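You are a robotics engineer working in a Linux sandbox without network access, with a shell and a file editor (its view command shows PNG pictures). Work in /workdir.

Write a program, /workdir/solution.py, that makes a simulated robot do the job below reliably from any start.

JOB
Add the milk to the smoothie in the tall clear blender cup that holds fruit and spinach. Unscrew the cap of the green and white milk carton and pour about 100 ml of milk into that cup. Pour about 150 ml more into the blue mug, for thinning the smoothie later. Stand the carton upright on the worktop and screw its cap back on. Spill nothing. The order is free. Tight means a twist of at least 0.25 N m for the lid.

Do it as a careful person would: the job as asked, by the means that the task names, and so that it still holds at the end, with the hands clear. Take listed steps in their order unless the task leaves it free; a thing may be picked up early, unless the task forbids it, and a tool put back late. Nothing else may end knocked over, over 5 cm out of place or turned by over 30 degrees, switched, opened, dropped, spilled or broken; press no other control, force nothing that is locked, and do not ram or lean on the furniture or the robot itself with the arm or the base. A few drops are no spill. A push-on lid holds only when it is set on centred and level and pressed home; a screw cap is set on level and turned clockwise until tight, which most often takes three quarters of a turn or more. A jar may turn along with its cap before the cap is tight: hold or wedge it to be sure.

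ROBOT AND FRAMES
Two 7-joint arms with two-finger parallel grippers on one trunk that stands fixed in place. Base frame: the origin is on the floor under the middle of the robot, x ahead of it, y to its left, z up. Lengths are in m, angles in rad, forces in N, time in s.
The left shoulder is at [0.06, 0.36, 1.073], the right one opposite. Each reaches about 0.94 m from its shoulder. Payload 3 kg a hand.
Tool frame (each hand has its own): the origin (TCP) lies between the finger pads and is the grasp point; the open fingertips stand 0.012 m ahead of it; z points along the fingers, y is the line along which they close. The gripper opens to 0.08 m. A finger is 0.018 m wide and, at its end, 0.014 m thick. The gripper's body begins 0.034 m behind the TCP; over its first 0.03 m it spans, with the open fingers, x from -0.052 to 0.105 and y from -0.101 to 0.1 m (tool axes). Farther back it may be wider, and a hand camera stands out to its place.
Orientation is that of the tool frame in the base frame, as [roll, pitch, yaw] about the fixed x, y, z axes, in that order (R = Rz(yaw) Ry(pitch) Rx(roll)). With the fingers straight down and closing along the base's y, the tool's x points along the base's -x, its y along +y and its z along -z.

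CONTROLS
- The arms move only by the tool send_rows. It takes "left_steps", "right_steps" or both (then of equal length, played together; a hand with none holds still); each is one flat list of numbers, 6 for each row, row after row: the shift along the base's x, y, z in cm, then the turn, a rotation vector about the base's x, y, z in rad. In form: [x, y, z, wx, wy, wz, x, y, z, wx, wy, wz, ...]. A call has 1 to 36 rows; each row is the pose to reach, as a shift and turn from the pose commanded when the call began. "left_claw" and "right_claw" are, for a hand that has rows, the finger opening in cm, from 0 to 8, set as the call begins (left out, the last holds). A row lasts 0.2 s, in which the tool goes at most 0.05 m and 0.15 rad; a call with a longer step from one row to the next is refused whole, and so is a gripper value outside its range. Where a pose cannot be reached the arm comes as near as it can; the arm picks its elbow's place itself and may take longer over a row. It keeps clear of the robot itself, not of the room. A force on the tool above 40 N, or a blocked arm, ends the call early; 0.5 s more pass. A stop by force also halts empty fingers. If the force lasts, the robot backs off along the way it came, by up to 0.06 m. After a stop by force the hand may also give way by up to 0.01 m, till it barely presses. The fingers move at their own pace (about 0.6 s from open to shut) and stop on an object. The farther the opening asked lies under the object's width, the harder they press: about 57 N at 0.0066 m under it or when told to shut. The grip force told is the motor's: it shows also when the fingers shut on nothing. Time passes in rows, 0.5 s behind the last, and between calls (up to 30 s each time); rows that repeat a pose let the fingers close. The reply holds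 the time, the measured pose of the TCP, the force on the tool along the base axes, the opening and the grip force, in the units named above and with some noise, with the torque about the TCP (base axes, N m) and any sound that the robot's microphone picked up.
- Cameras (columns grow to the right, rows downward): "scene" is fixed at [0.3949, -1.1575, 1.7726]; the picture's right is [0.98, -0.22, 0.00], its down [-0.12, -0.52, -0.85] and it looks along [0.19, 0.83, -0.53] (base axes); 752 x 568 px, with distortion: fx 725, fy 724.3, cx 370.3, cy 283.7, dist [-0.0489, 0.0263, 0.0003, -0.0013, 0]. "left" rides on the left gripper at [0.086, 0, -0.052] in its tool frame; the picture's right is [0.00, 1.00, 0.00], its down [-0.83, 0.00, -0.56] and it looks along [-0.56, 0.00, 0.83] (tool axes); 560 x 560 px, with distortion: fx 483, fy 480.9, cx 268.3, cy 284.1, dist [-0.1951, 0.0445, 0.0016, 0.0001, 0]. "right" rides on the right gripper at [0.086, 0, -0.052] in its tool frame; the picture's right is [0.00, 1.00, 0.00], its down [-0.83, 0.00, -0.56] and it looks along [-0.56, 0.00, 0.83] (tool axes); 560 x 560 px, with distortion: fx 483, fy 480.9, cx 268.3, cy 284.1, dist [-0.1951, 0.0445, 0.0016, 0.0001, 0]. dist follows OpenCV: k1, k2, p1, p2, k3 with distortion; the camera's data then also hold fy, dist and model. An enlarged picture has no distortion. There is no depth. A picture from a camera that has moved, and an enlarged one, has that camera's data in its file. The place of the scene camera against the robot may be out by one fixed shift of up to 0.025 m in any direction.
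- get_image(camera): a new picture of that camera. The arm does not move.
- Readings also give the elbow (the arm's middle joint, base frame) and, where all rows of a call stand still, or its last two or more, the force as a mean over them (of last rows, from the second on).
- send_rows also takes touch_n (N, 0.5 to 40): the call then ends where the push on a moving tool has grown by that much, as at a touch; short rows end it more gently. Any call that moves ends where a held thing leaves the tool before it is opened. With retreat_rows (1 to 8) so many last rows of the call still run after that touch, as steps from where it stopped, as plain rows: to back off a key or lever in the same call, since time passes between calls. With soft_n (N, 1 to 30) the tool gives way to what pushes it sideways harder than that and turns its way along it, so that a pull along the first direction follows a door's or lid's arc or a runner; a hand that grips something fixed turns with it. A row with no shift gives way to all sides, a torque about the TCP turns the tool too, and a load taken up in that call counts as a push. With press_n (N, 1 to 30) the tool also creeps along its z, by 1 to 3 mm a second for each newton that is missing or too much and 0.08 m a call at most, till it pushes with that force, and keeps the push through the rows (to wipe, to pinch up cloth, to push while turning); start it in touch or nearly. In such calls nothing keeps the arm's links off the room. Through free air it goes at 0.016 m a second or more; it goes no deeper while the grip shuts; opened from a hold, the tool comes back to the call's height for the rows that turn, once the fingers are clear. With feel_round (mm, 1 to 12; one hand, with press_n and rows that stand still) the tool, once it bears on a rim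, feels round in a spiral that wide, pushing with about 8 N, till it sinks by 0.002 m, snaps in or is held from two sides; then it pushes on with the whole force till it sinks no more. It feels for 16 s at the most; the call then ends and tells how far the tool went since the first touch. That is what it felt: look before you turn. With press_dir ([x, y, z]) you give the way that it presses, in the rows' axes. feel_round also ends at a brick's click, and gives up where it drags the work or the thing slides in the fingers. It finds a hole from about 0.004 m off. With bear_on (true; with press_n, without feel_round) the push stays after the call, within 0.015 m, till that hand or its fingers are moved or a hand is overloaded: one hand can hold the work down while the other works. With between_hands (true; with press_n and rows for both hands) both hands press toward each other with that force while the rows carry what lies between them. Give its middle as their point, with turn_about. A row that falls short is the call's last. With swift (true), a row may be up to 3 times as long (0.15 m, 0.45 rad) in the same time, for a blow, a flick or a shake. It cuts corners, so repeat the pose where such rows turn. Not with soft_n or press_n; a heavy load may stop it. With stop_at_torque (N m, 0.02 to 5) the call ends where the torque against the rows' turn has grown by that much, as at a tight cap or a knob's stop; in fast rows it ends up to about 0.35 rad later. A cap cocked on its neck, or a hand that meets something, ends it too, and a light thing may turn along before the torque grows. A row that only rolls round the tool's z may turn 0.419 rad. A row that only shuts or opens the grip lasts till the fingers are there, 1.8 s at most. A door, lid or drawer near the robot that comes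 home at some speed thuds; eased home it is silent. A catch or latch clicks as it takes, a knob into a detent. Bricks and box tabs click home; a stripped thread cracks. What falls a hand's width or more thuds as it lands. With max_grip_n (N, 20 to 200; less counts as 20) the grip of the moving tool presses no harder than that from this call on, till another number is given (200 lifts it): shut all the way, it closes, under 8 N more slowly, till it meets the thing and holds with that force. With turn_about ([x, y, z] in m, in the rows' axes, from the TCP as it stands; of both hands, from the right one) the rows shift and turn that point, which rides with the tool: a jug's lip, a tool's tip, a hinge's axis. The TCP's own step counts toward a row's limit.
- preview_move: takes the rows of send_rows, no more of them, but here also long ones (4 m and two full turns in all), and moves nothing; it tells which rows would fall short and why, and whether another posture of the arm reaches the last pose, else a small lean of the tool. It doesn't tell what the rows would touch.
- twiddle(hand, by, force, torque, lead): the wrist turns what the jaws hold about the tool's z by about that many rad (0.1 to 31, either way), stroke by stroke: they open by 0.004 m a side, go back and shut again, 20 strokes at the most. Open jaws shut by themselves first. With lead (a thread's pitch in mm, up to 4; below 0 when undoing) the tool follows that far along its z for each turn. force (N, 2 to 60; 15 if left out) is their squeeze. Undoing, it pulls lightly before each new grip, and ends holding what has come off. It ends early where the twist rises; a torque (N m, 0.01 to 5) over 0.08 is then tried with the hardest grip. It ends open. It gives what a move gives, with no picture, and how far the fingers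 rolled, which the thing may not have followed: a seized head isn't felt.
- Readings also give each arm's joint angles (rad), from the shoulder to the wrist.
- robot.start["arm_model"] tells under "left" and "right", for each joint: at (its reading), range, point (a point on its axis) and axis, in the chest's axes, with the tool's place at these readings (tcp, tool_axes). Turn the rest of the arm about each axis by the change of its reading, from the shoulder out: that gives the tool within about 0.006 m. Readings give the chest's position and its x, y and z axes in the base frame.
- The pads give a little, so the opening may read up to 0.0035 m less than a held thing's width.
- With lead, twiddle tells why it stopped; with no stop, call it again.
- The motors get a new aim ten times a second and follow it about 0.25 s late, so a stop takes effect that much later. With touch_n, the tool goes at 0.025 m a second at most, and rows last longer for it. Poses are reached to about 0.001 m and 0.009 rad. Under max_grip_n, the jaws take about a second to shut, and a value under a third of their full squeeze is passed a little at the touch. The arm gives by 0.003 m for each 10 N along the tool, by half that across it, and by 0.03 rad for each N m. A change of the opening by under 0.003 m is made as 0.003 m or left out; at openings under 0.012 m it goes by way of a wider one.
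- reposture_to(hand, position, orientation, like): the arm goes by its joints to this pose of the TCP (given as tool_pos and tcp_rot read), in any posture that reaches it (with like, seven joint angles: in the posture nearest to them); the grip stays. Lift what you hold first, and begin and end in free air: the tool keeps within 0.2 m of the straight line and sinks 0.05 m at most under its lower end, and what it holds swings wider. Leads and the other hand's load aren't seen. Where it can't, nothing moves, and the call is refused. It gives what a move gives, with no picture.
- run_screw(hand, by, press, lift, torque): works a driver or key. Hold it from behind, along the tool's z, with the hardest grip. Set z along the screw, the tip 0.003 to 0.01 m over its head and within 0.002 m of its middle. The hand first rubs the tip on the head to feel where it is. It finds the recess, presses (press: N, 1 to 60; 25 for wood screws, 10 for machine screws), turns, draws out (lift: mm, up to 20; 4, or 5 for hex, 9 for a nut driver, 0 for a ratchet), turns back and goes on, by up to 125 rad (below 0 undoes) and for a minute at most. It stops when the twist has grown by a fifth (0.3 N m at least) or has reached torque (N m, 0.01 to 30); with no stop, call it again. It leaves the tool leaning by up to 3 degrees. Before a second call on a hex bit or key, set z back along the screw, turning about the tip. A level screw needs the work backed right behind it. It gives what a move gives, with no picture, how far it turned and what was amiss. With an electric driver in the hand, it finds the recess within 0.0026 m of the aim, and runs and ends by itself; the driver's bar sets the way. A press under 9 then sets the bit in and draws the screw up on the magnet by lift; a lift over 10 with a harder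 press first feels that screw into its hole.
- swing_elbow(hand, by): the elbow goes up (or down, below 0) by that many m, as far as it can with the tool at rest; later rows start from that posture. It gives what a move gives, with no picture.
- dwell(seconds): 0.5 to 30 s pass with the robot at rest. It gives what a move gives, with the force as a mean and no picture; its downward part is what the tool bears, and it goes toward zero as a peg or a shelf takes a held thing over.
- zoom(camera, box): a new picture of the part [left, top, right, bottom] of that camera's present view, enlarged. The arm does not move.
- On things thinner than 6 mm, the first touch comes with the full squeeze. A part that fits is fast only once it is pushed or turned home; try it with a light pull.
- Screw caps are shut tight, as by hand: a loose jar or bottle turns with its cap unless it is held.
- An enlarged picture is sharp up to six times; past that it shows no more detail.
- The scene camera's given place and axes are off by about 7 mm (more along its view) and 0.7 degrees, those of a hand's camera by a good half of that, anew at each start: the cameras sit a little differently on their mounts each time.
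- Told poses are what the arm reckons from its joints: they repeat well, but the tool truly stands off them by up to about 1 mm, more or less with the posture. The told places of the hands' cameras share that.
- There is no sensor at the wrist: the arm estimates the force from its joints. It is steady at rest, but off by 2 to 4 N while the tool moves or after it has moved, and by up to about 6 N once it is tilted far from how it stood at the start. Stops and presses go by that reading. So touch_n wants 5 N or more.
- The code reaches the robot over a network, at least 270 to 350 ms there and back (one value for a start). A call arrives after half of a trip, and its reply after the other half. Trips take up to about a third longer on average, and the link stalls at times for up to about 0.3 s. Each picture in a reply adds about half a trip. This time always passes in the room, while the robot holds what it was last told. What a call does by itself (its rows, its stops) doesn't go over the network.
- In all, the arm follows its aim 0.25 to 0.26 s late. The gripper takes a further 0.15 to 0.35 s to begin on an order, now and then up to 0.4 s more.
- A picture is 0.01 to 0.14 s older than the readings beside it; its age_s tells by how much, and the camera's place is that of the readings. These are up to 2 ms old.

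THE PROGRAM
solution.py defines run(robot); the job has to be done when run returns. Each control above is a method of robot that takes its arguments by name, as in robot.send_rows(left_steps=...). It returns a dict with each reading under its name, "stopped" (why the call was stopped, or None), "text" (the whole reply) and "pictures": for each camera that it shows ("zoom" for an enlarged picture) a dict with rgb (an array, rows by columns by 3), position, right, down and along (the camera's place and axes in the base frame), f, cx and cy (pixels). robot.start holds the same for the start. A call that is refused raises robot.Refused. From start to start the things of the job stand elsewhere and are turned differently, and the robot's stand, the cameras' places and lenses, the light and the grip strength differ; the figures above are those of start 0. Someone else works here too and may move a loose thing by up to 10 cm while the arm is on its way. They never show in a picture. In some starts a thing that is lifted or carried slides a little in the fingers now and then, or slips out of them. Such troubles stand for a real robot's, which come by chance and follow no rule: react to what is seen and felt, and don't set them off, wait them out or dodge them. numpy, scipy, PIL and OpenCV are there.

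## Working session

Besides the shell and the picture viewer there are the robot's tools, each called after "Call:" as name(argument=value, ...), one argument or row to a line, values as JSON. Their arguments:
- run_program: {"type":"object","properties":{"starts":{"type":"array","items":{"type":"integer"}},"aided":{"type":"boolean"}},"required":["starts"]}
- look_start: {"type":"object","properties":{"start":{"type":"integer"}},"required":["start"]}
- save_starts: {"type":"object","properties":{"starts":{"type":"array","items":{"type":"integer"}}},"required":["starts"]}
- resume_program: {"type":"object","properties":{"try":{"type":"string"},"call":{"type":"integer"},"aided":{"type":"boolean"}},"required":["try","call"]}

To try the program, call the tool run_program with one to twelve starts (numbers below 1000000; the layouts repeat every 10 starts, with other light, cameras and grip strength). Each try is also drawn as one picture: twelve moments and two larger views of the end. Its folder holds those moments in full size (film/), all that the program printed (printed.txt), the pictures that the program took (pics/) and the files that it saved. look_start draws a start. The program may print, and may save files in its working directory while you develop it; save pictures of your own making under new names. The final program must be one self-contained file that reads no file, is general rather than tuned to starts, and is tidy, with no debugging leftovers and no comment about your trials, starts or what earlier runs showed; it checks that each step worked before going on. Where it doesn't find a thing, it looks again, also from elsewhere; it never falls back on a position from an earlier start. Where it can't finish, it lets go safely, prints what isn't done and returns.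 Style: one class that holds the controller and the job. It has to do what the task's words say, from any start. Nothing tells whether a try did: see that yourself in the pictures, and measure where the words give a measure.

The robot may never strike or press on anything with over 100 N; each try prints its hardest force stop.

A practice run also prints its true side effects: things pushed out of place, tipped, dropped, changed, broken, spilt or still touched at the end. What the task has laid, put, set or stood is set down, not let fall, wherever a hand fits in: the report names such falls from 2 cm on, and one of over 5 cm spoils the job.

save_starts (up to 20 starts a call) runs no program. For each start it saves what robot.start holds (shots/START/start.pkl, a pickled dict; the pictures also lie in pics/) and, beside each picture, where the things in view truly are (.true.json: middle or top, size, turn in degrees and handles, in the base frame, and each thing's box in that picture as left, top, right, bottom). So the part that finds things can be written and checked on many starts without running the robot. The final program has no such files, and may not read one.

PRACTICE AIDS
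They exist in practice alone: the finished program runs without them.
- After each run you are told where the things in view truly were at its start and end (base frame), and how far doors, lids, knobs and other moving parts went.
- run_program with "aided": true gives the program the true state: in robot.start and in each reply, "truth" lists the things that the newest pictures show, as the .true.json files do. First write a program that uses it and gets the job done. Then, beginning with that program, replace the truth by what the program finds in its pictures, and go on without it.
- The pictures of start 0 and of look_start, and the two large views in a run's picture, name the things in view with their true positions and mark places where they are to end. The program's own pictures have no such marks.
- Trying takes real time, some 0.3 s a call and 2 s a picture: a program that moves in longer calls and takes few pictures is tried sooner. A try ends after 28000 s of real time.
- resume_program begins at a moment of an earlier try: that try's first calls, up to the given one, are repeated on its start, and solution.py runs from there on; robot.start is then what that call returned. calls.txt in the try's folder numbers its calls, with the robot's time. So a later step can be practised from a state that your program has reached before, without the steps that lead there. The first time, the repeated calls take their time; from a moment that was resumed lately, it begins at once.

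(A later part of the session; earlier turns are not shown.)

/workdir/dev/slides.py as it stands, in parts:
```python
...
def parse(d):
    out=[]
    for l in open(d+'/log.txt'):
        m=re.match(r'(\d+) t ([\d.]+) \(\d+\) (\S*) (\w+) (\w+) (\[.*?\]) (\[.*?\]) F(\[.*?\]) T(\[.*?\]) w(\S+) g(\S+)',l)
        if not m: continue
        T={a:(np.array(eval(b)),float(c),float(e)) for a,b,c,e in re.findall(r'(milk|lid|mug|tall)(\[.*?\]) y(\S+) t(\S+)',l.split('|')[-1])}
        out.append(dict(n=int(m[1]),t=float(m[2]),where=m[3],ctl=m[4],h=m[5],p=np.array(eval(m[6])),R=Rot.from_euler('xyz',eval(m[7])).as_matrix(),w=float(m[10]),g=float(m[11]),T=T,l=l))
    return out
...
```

```bash
cd /workdir; sed -n 838,1010p solution.py; sed -n 1340,1416p solution.py
```

```text
                return yaw, view
        raise RuntimeError(f"there is no room to pour into the {name}")

    # -------------------------------------------------------------------------------------- the carton

    def holds_carton(self):
        """Whether the carton is between the right hand's fingers, straight or wedged."""
        if self.readings["right_width"] < 0.079 and self.readings["right_grip_force"] < 8:
            self.call("dwell", seconds=1.5)  # the fingers are slack and still closing
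        return self.holds("right", 2 * CARTON_HALF, 0.0105)

    def grip_carton(self):
        """Shuts the right hand without crushing the carton and notes how it sits; tells whether it is held square."""
        self.set_claw("right", 0, max_grip_n=CARTON_SQUEEZE)
        self.grip_view, self.grip_width, self.slid = self.picture("right"), self.readings["right_width"], 0.0
        return self.holds_carton() and wedge_angle(self.grip_width) < 0.12

    def grips_as_before(self):
        return self.holds_carton() and self.readings["right_width"] < self.grip_width + 0.0012

    def sits_fast(self, passed):
        """Whether the carton sits in the hand as before; if not, notes how far it can have slid at the poses passed."""
        held, view = self.grips_as_before(), self.picture("right")
        if held and same_view(self.grip_view, view, PRINT_BOX):
            return True
        self.grip_view, self.grip_width = view, self.readings["right_width"]
        self.slid = max(self.slid, CARRY_HEIGHT, *map(room_to_slide, passed))
        return False

    def lift(self, *waypoints):
        """Raises or rights the carton, whatever the load; tells whether it arrived without sliding."""
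        ran = self.glide("right", *waypoints, step=0.008, swing=0.09)
        return self.sits_fast(waypoints) and ran

    def carry(self, *waypoints):
        """Carries the carton slowly, with a look at it where the load changes; tells whether it arrived unslid."""
        for change in (6, 8, 12, 20):
            ran = self.glide("right", *waypoints, step=0.02, swing=0.06, touch_n=change)
            reached = nearest_of(waypoints, self.pose("right"))
            if not self.sits_fast(waypoints[:reached + 1]):
                break
            if ran:
                return pose_gap(self.pose("right"), waypoints[-1]) < 0.02
            waypoints = waypoints[reached:]
        return False

    def lower_carton(self, height):
        """Lowers the upright carton till the worktop bears it; returns by how much the TCP stays above `height`."""
        p, axes = self.pose("right")
        self.glide("right", (at(p, height - 0.003), axes), step=0.0025, touch_n=9)
        return self.pose("right")[0][2] - height

    def carry_by_top(self, aside=False):
        """Takes the carton by its top to the work spot or aside, label to the right; tells whether it arrived."""
        if not self.sight_carton("right"):
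            return False
        xy, looking = self.place["carton"], self.pose("right")[1][:, 1]
        yaw = nearest_face(self.carton_yaw, np.arctan2(looking[1], looking[0]) - QUARTER)
        grasp = self.over("right", at(xy, TOP_GRIP), 0, yaw, lean_toward=yaw)
        self.travel("right", backed(grasp, 0.055), right_claw=8)
        arrived = (self.glance("right") < 0.004 and self.glide("right", grasp, step=0.005, touch_n=9)
                   and self.grip_carton())
        if arrived:
            self.scan("left", ["mug", "cup"])
            self.choose_spot(np.radians([90, 70, 50]))
            grasp, stand = self.pose("right"), np.array([self.spot[0], ASIDE_Y]) if aside else self.spot
            swing = turn(UP * (self.spot_yaw - QUARTER * shows_flap(self.grip_view, xy, yaw) - yaw))
            goal = at(stand, 0) + swing @ (grasp[0] - at(xy, 0)), swing @ grasp[1]
            ends = [shifted(pose, CARRY_HEIGHT * UP) for pose in (grasp, goal)]
            load = (self.carton_points(xy, yaw) - grasp[0]) @ grasp[1]
            way = raised_clear(between(ends, [0, 1], np.linspace(0, 1, 20)), load, self.obstacles())
            arrived = self.lift(way[0]) and self.carry(*way, ends[1])
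            if self.holds_carton():
                self.lower_carton(grasp[0][2])
            if arrived:
                self.place["carton"], self.carton_yaw = stand, self.spot_yaw
        self.set_claw("right", 0.08)
        self.travel("right", backed(self.pose("right"), 0.07))
        return arrived

    def side_route(self):
        """The right hand's way from over the work spot to beside it."""
        turning = at(self.spot, TABLE + 0.3) - 0.22 * unit(self.spot_yaw), pointing_down(self.spot_yaw)
        return [turning, shifted(self.side_pose(self.spot, self.spot_yaw, 0.135), 0.035 * UP),
                self.side_pose(self.spot, self.spot_yaw, 0.085)]

    def on_spot(self):
        askew = abs(nearest_face(self.carton_yaw, self.spot_yaw) - self.spot_yaw)
        return gap(self.place["carton"], self.spot) < 0.02 and askew < 0.2

    def close_from_side(self):
        """Closes the right hand on the carton while the left camera watches; tells whether it holds."""
        xy, yaw = self.place["carton"], nearest_face(self.carton_yaw, self.spot_yaw)
        self.travel("right", self.side_pose(xy, yaw, 0.055), step=0.015)
        if self.glance("left") > 0.003 or not self.glide("right", self.side_pose(xy, yaw), step=0.005, touch_n=9):
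            return False
        if not self.grip_carton() or self.glance("left") > 0.008:
            return False
        self.note_grip()
        return True

    def note_grip(self):
        """Notes how the standing carton sits in the right hand."""
        self.grip_pose = p, axes = self.pose("right")
        xy = self.place["carton"]
        self.load = np.r_[self.hand_points, (self.carton_points(xy, self.carton_yaw) - p) @ axes]
        self.lip = (at(xy, NECK_TOP) - p) @ axes - [0, NECK_R, 0]

    def release_carton(self):
        self.grip_pose = None
        self.set_claw("right", 0.08)
        p, axes = backed(self.pose("right"), 0.085)
        self.travel("right", (p, axes), step=0.015)

    def hold_from_side(self):
        """Takes the carton from the side where it stands, if that is the work spot; tells whether it holds."""
        for _ in range(2):
            seen = self.look_at_neck() < np.inf if self.mount_error["left"].any() else self.sight_carton("left")
            if not (seen and self.on_spot()):
                break
            if self.close_from_side():
                return True
            self.set_claw("right", 0.08)
            self.travel("right", self.side_route()[-1], step=0.015)
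        self.withdraw()
        return False

    def withdraw(self):
        """Takes the open right hand from beside the carton up into free air, and the left to its lookout."""
        self.go_to_lookout("left")
        p, axes = self.pose("right")
        self.travel("right", (p + 0.04 * UP - 0.05 * axes[:, 2], axes), self.side_route()[0], swing=0.118)

    def take_carton(self):
        """Brings the carton to the work spot and holds it there from the side."""
        for number in range(10):
            self.go_to_lookout("left")
            self.search(["carton"], ("right", "left"))
            if (number == 0 and self.spot is not None and self.on_spot()) or self.carry_by_top():
                self.set_claw("right", 0.08)
                self.travel("right", *self.side_route(), swing=0.118)
                if self.hold_from_side():
                    return
        raise RuntimeError("the carton could not be taken")

    def stand_carton(self, way):
        """Brings the carton back along the way of a pour and stands it; takes it afresh if it slid or slipped."""
        start, upright = over_spot = shifted(self.grip_pose, CARRY_HEIGHT * UP)
        for _ in range(5):
            here = self.pose("right")
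            if not self.holds_carton() or pose_gap(here, (at(start, here[0][2]), upright)) < 0.006:
                break
            back = [shifted(pose, self.slid * UP) for pose in way[nearest_of(way, here)::-1] + [over_spot]]
            if (not self.slid or self.lift(back[0])) and self.carry(*back):
                break
        if self.holds_carton():
            if self.slid:
                righted = upright @ turn(UP * wedge_angle(self.readings["right_width"]))
                self.glide("right", (self.pose("right")[0], righted), swing=0.06)
            early = self.lower_carton(self.grip_pose[0][2])
            if self.look_at_neck() < 0.003 and early < 0.002 and not self.slid:
                return
            self.release_carton()
            if self.hold_from_side():
                return
        else:
            self.release_carton()
            self.withdraw()
        self.take_carton()

    # ----------------------------------------------------------------------------------------- the cap

    def holds_cap(self, hand="left"):
            self.read_level(name, zoom)
            if ending and self.served[name] > AMOUNTS[name] - 8:
                return

    def mug_near_way(self):
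        """Whether the mug could be in the carton's way to the cup, had someone shifted it."""
        return min(gap(xy, self.place["mug"]) for xy in np.linspace(self.spot, self.place["cup"], 9)) < 0.2

    def serve(self, name):
        """Pours a vessel's amount and stands the carton again; starts over after a slide or a moved vessel."""
        for _ in range(10):
            if self.grip_pose is None:
                self.take_carton()
            if name == "cup" and self.mug_near_way():
                self.attempt(self.watch, "mug")
            way, tilts, poses = self.pour_path(name, self.watch(name))
            if self.lift(way[0]) and self.carry(*way, poses[0]) and self.drift(name) < 0.015:
                self.attempt(self.meter, name, (tilts, poses))
                self.lift(*between(poses, tilts, self.roll() - np.array([0.05, 0.1, 0.15])))
            self.stand_carton(way + poses)
            if self.served[name] > AMOUNTS[name] - 12:
                return
        raise RuntimeError(f"the pour into the {name} could not be finished")

    # ----------------------------------------------------------------------------------- the whole job

    def open_carton(self):
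        self.search(["mug", "cup"], ("left", "right"))
        self.take_carton()
        self.unscrew()

    def free_right_hand(self):
        """Stands the carton if it is still held, lets go of it and takes the right hand clear."""
        if self.holds_carton():
            p = self.pose("right")[0]
            if self.grip_pose is None:
                self.lower_carton(TOP_GRIP)
            elif p[2] > SIDE_GRIP + 0.01:
                self.glide("right", (p, self.grip_pose[1]), shifted(self.grip_pose, CARRY_HEIGHT * UP), step=0.02)
                self.lower_carton(SIDE_GRIP)
            self.release_carton()
        if self.pose("right")[0][2] < CARTON_TOP - 0.04:
            self.withdraw()
        self.go_to_lookout("right")

    def free_left_hand(self):
        """Lays the cap down if it is still held, and takes the left hand clear."""
        if self.has_cap:
            self.put_cap_down()
        self.set_claw("left", 0.08)
        self.go_to_lookout("left")

    def attempt(self, step, *arguments):
        """Runs a step; says why if it cannot be done, and tells whether it was."""
        try:
            step(*arguments)
            return True
        except Exception as trouble:  # whatever went wrong, the hands still have to let go safely
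            print(f"Stopped: {trouble}.")
            return False

    def run(self):
        if self.attempt(self.open_carton):
            for name in AMOUNTS:
                self.attempt(self.serve, name)
            self.attempt(self.screw_on)
        self.attempt(self.free_right_hand)
        self.attempt(self.free_left_hand)
        for name, amount in AMOUNTS.items():
            verdict = "Done" if abs(self.served[name] - amount) < 0.2 * amount else "Not done"
            print(f"{verdict}: about {self.served[name]:.0f} ml of {amount} ml of milk went into the {name}.")
        print("The carton is closed." if self.closed else "Not done: the carton's cap is not screwed on.")


def run(robot):
    warnings.filterwarnings("ignore", message="Gimbal lock")
    MilkJob(robot).run()
```

```bash
cd /workdir/runs; python3 - <<'E'
import cv2,glob,json,numpy as np
rows=[]
for s in (134,136,143):
    d='024_start%d'%s
    fs=sorted(glob.glob(d+'/pics/*_right.png'))
    print(s,[f.split('/')[-1][:3] for f in fs])
    ims=[]
    for f in fs:
        im=cv2.resize(cv2.imread(f),(180,180)); cv2.putText(im,'%d:%s'%(s,f.split('/')[-1][:3]),(3,16),0,0.55,(0,0,255),2); ims.append(im)
    while len(ims)%10: ims.append(ims[0]*0)
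    rows+= [np.hstack(ims[i:i+10]) for i in range(0,len(ims),10)]
cv2.imwrite('/tmp/b.png',np.vstack(rows))
E
```

```text
134 ['000', '006', '008', '011', '013', '015', '019', '023', '026', '048', '073', '076', '078', '080', '083', '099', '112', '115', '144', '147', '160', '166', '169', '200', '203']
136 ['000', '006', '008', '011', '014', '016', '020', '023', '029', '049', '070', '073', '075', '078', '095', '104', '107', '149', '151', '160', '163', '192', '195']
143 ['000', '006', '009', '011', '014', '016', '020', '023', '026', '034', '037', '040', '042', '044', '048', '051', '055', '077', '101', '104', '127', '130', '139', '141', '176', '178', '181', '196']
```

View /tmp/b.png

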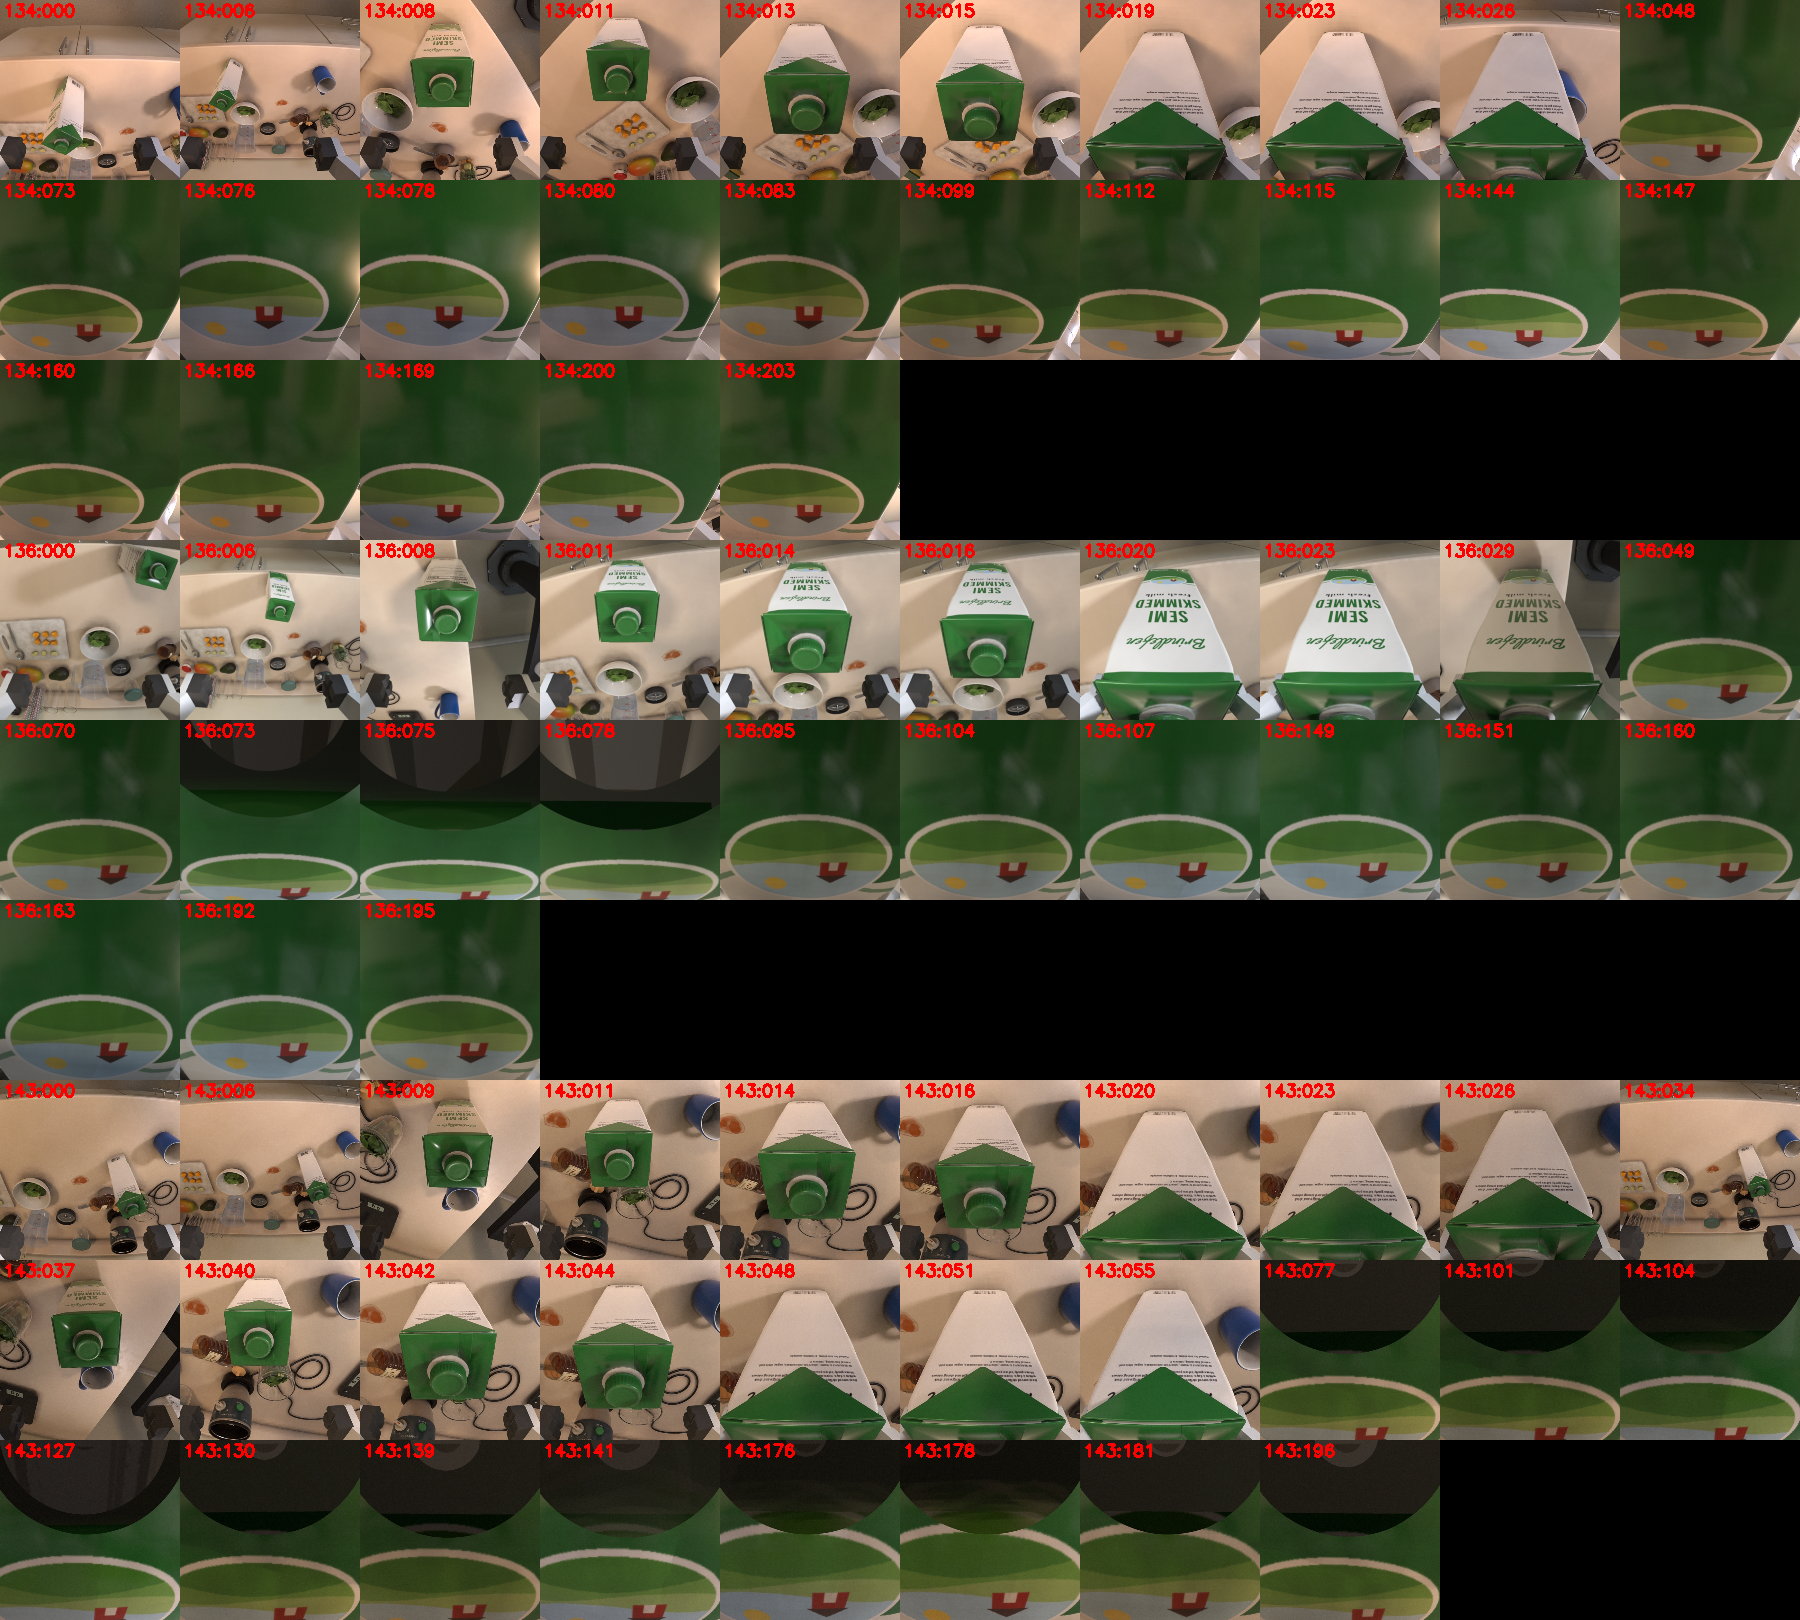

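```bash
cd /workdir/runs; python3 - <<'E'
import cv2,glob,json,numpy as np
rows=[]
for s in (130,131,132,133,135,137,138,139,144):
    d='024_start%d'%s
    fs=sorted(glob.glob(d+'/pics/*_right.png'))[5:]
    print(s,len(fs))
    ims=[]
    for f in fs:
        im=cv2.resize(cv2.imread(f),(110,110)); im=cv2.convertScaleAbs(im,alpha=1.4); cv2.putText(im,'%d:%s'%(s,f.split('/')[-1][:3]),(3,12),0,0.42,(0,0,255),1); ims.append(im)
    while len(ims)%17: ims.append(ims[0]*0)
    rows+= [np.hstack(ims[i:i+17]) for i in range(0,len(ims),17)]
cv2.imwrite('/tmp/b.png',np.vstack(rows))
E
cat 024_*/printed.txt | sort | uniq -c; for d in 024_*; do cmp $d/solution.py ../solution.py; done; echo compared
```

```text
130 21
131 14
132 15
133 13
135 14
137 14
138 15
139 13
144 13
      5 Done: about 100 ml of 100 ml of milk went into the cup.
      2 Done: about 101 ml of 100 ml of milk went into the cup.
      1 Done: about 102 ml of 100 ml of milk went into the cup.
      2 Done: about 148 ml of 150 ml of milk went into the mug.
      3 Done: about 149 ml of 150 ml of milk went into the mug.
      5 Done: about 150 ml of 150 ml of milk went into the mug.
      2 Done: about 151 ml of 150 ml of milk went into the mug.
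      4 Done: about 99 ml of 100 ml of milk went into the cup.
     12 The carton is closed.
compared
```

View /tmp/b.png

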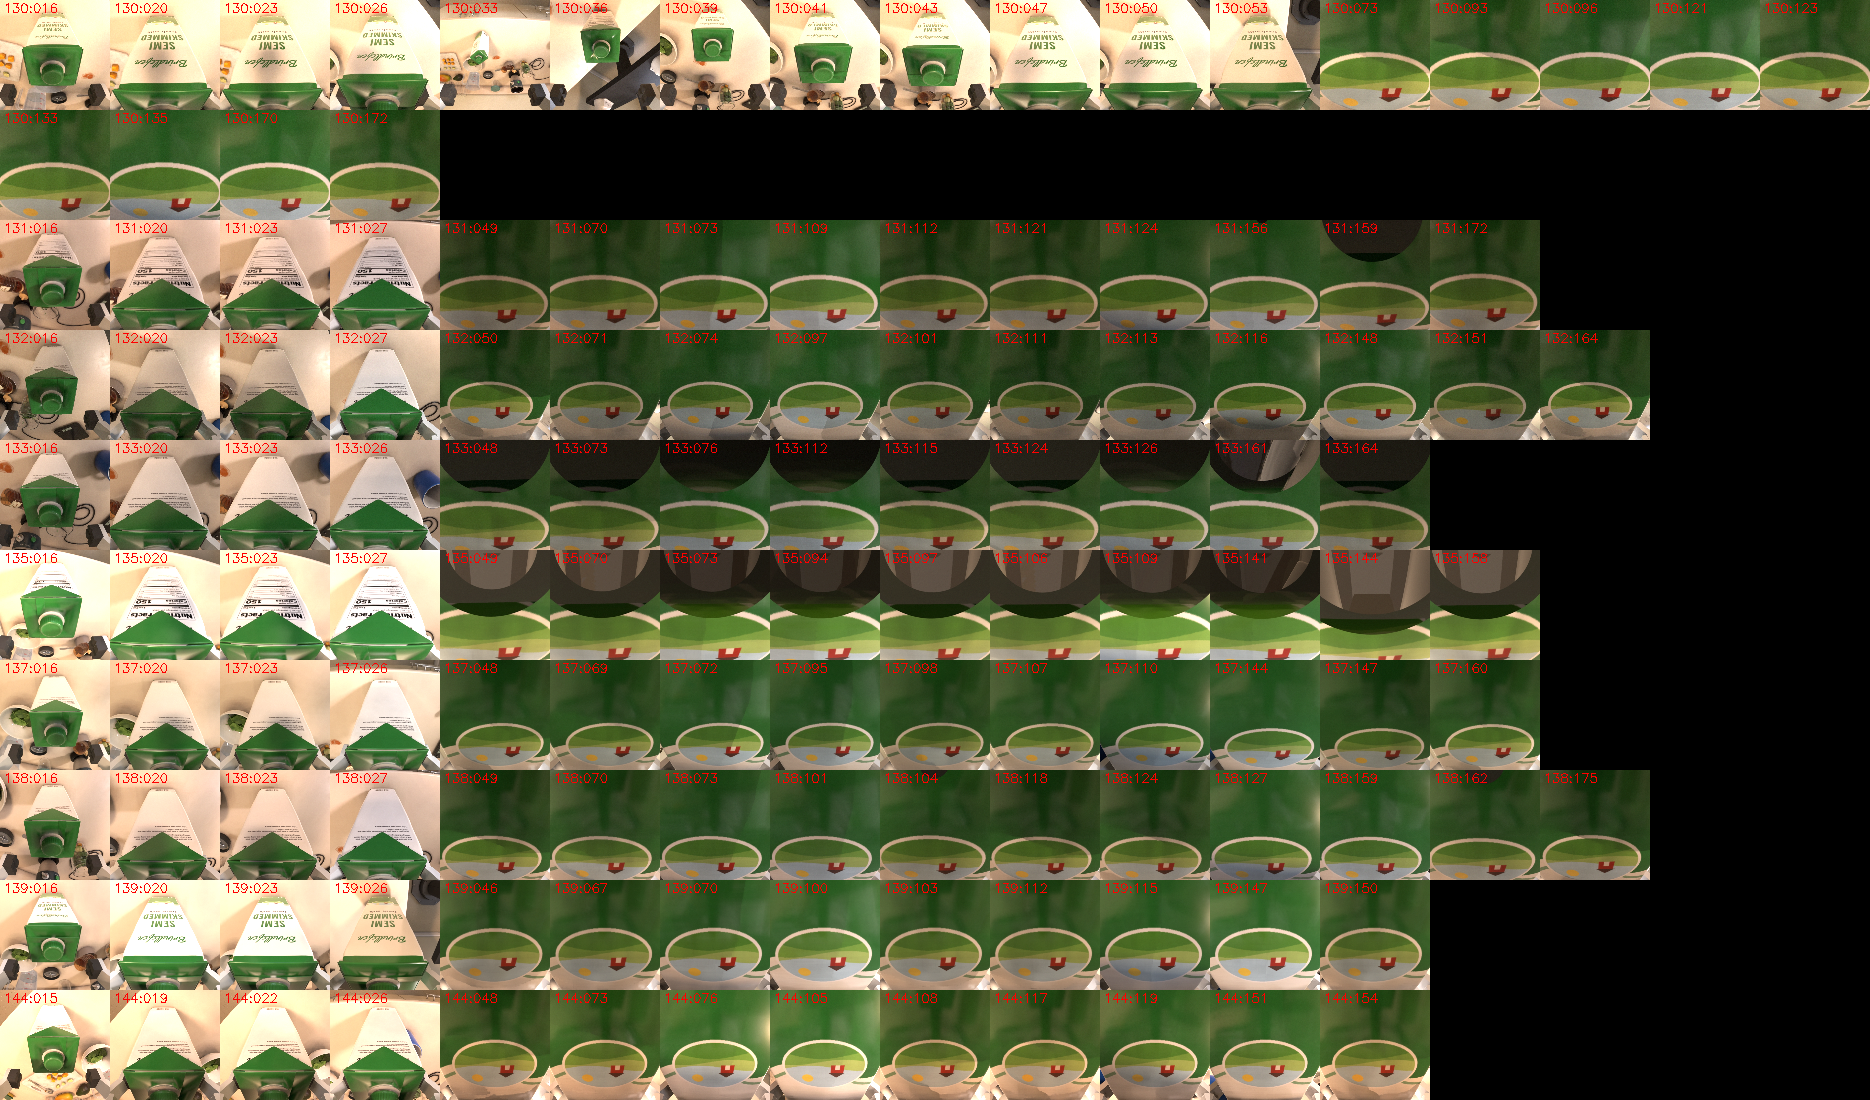

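```bash
cd /workdir/runs; python3 - <<'E'
import cv2,glob,numpy as np
for s in (132,133,137,138,139,144):
    fs=sorted(glob.glob('024_start%d/pics/*_right.png'%s))[9:]
    out=[]
    for f in fs:
        im=cv2.GaussianBlur(cv2.imread(f).astype(float),(0,0),1.5)
        m=(im[...,2]>1.9*im[...,1])&(im[...,2]>1.6*im[...,0])&(im[...,2]>30); m[:330]=0
        y,x=np.nonzero(m); out.append('%s:(%.0f,%.0f)'%(f.split('/')[-1][:3],x.mean(),y.mean()) if len(x)>30 else '-')
    print(s,' '.join(out))
E
cd /workdir; cmp dev/job.py solution.py && python3 -c "import ast;ast.parse(open('solution.py').read());print('ok')"
```

```text
132 050:(317,415) 071:(318,415) 074:(318,416) 097:(318,415) 101:(318,415) 111:(318,416) 113:(321,425) 116:(321,426) 148:(321,425) 151:(321,424) 164:(316,415)
133 048:(324,518) 073:(322,517) 076:(321,517) 112:(320,517) 115:(320,517) 124:(319,517) 126:(319,517) 161:(317,518) 164:(316,518)
137 048:(370,462) 069:(369,461) 072:(369,461) 095:(369,461) 098:(369,461) 107:(369,463) 110:(369,463) 144:(369,479) 147:(368,479) 160:(371,467)
138 049:(336,491) 070:(335,493) 073:(336,493) 101:(336,492) 104:(341,496) 118:(334,496) 124:(334,495) 127:(335,495) 159:(335,496) 162:(340,505) 175:(336,488)
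139 046:(348,421) 067:(346,420) 070:(345,420) 100:(345,419) 103:(345,420) 112:(345,420) 115:(345,420) 147:(345,420) 150:(345,420)
144 048:(341,407) 073:(341,407) 076:(342,407) 105:(342,406) 108:(342,407) 117:(342,407) 119:(342,407) 151:(343,406) 154:(342,407)
ok
```

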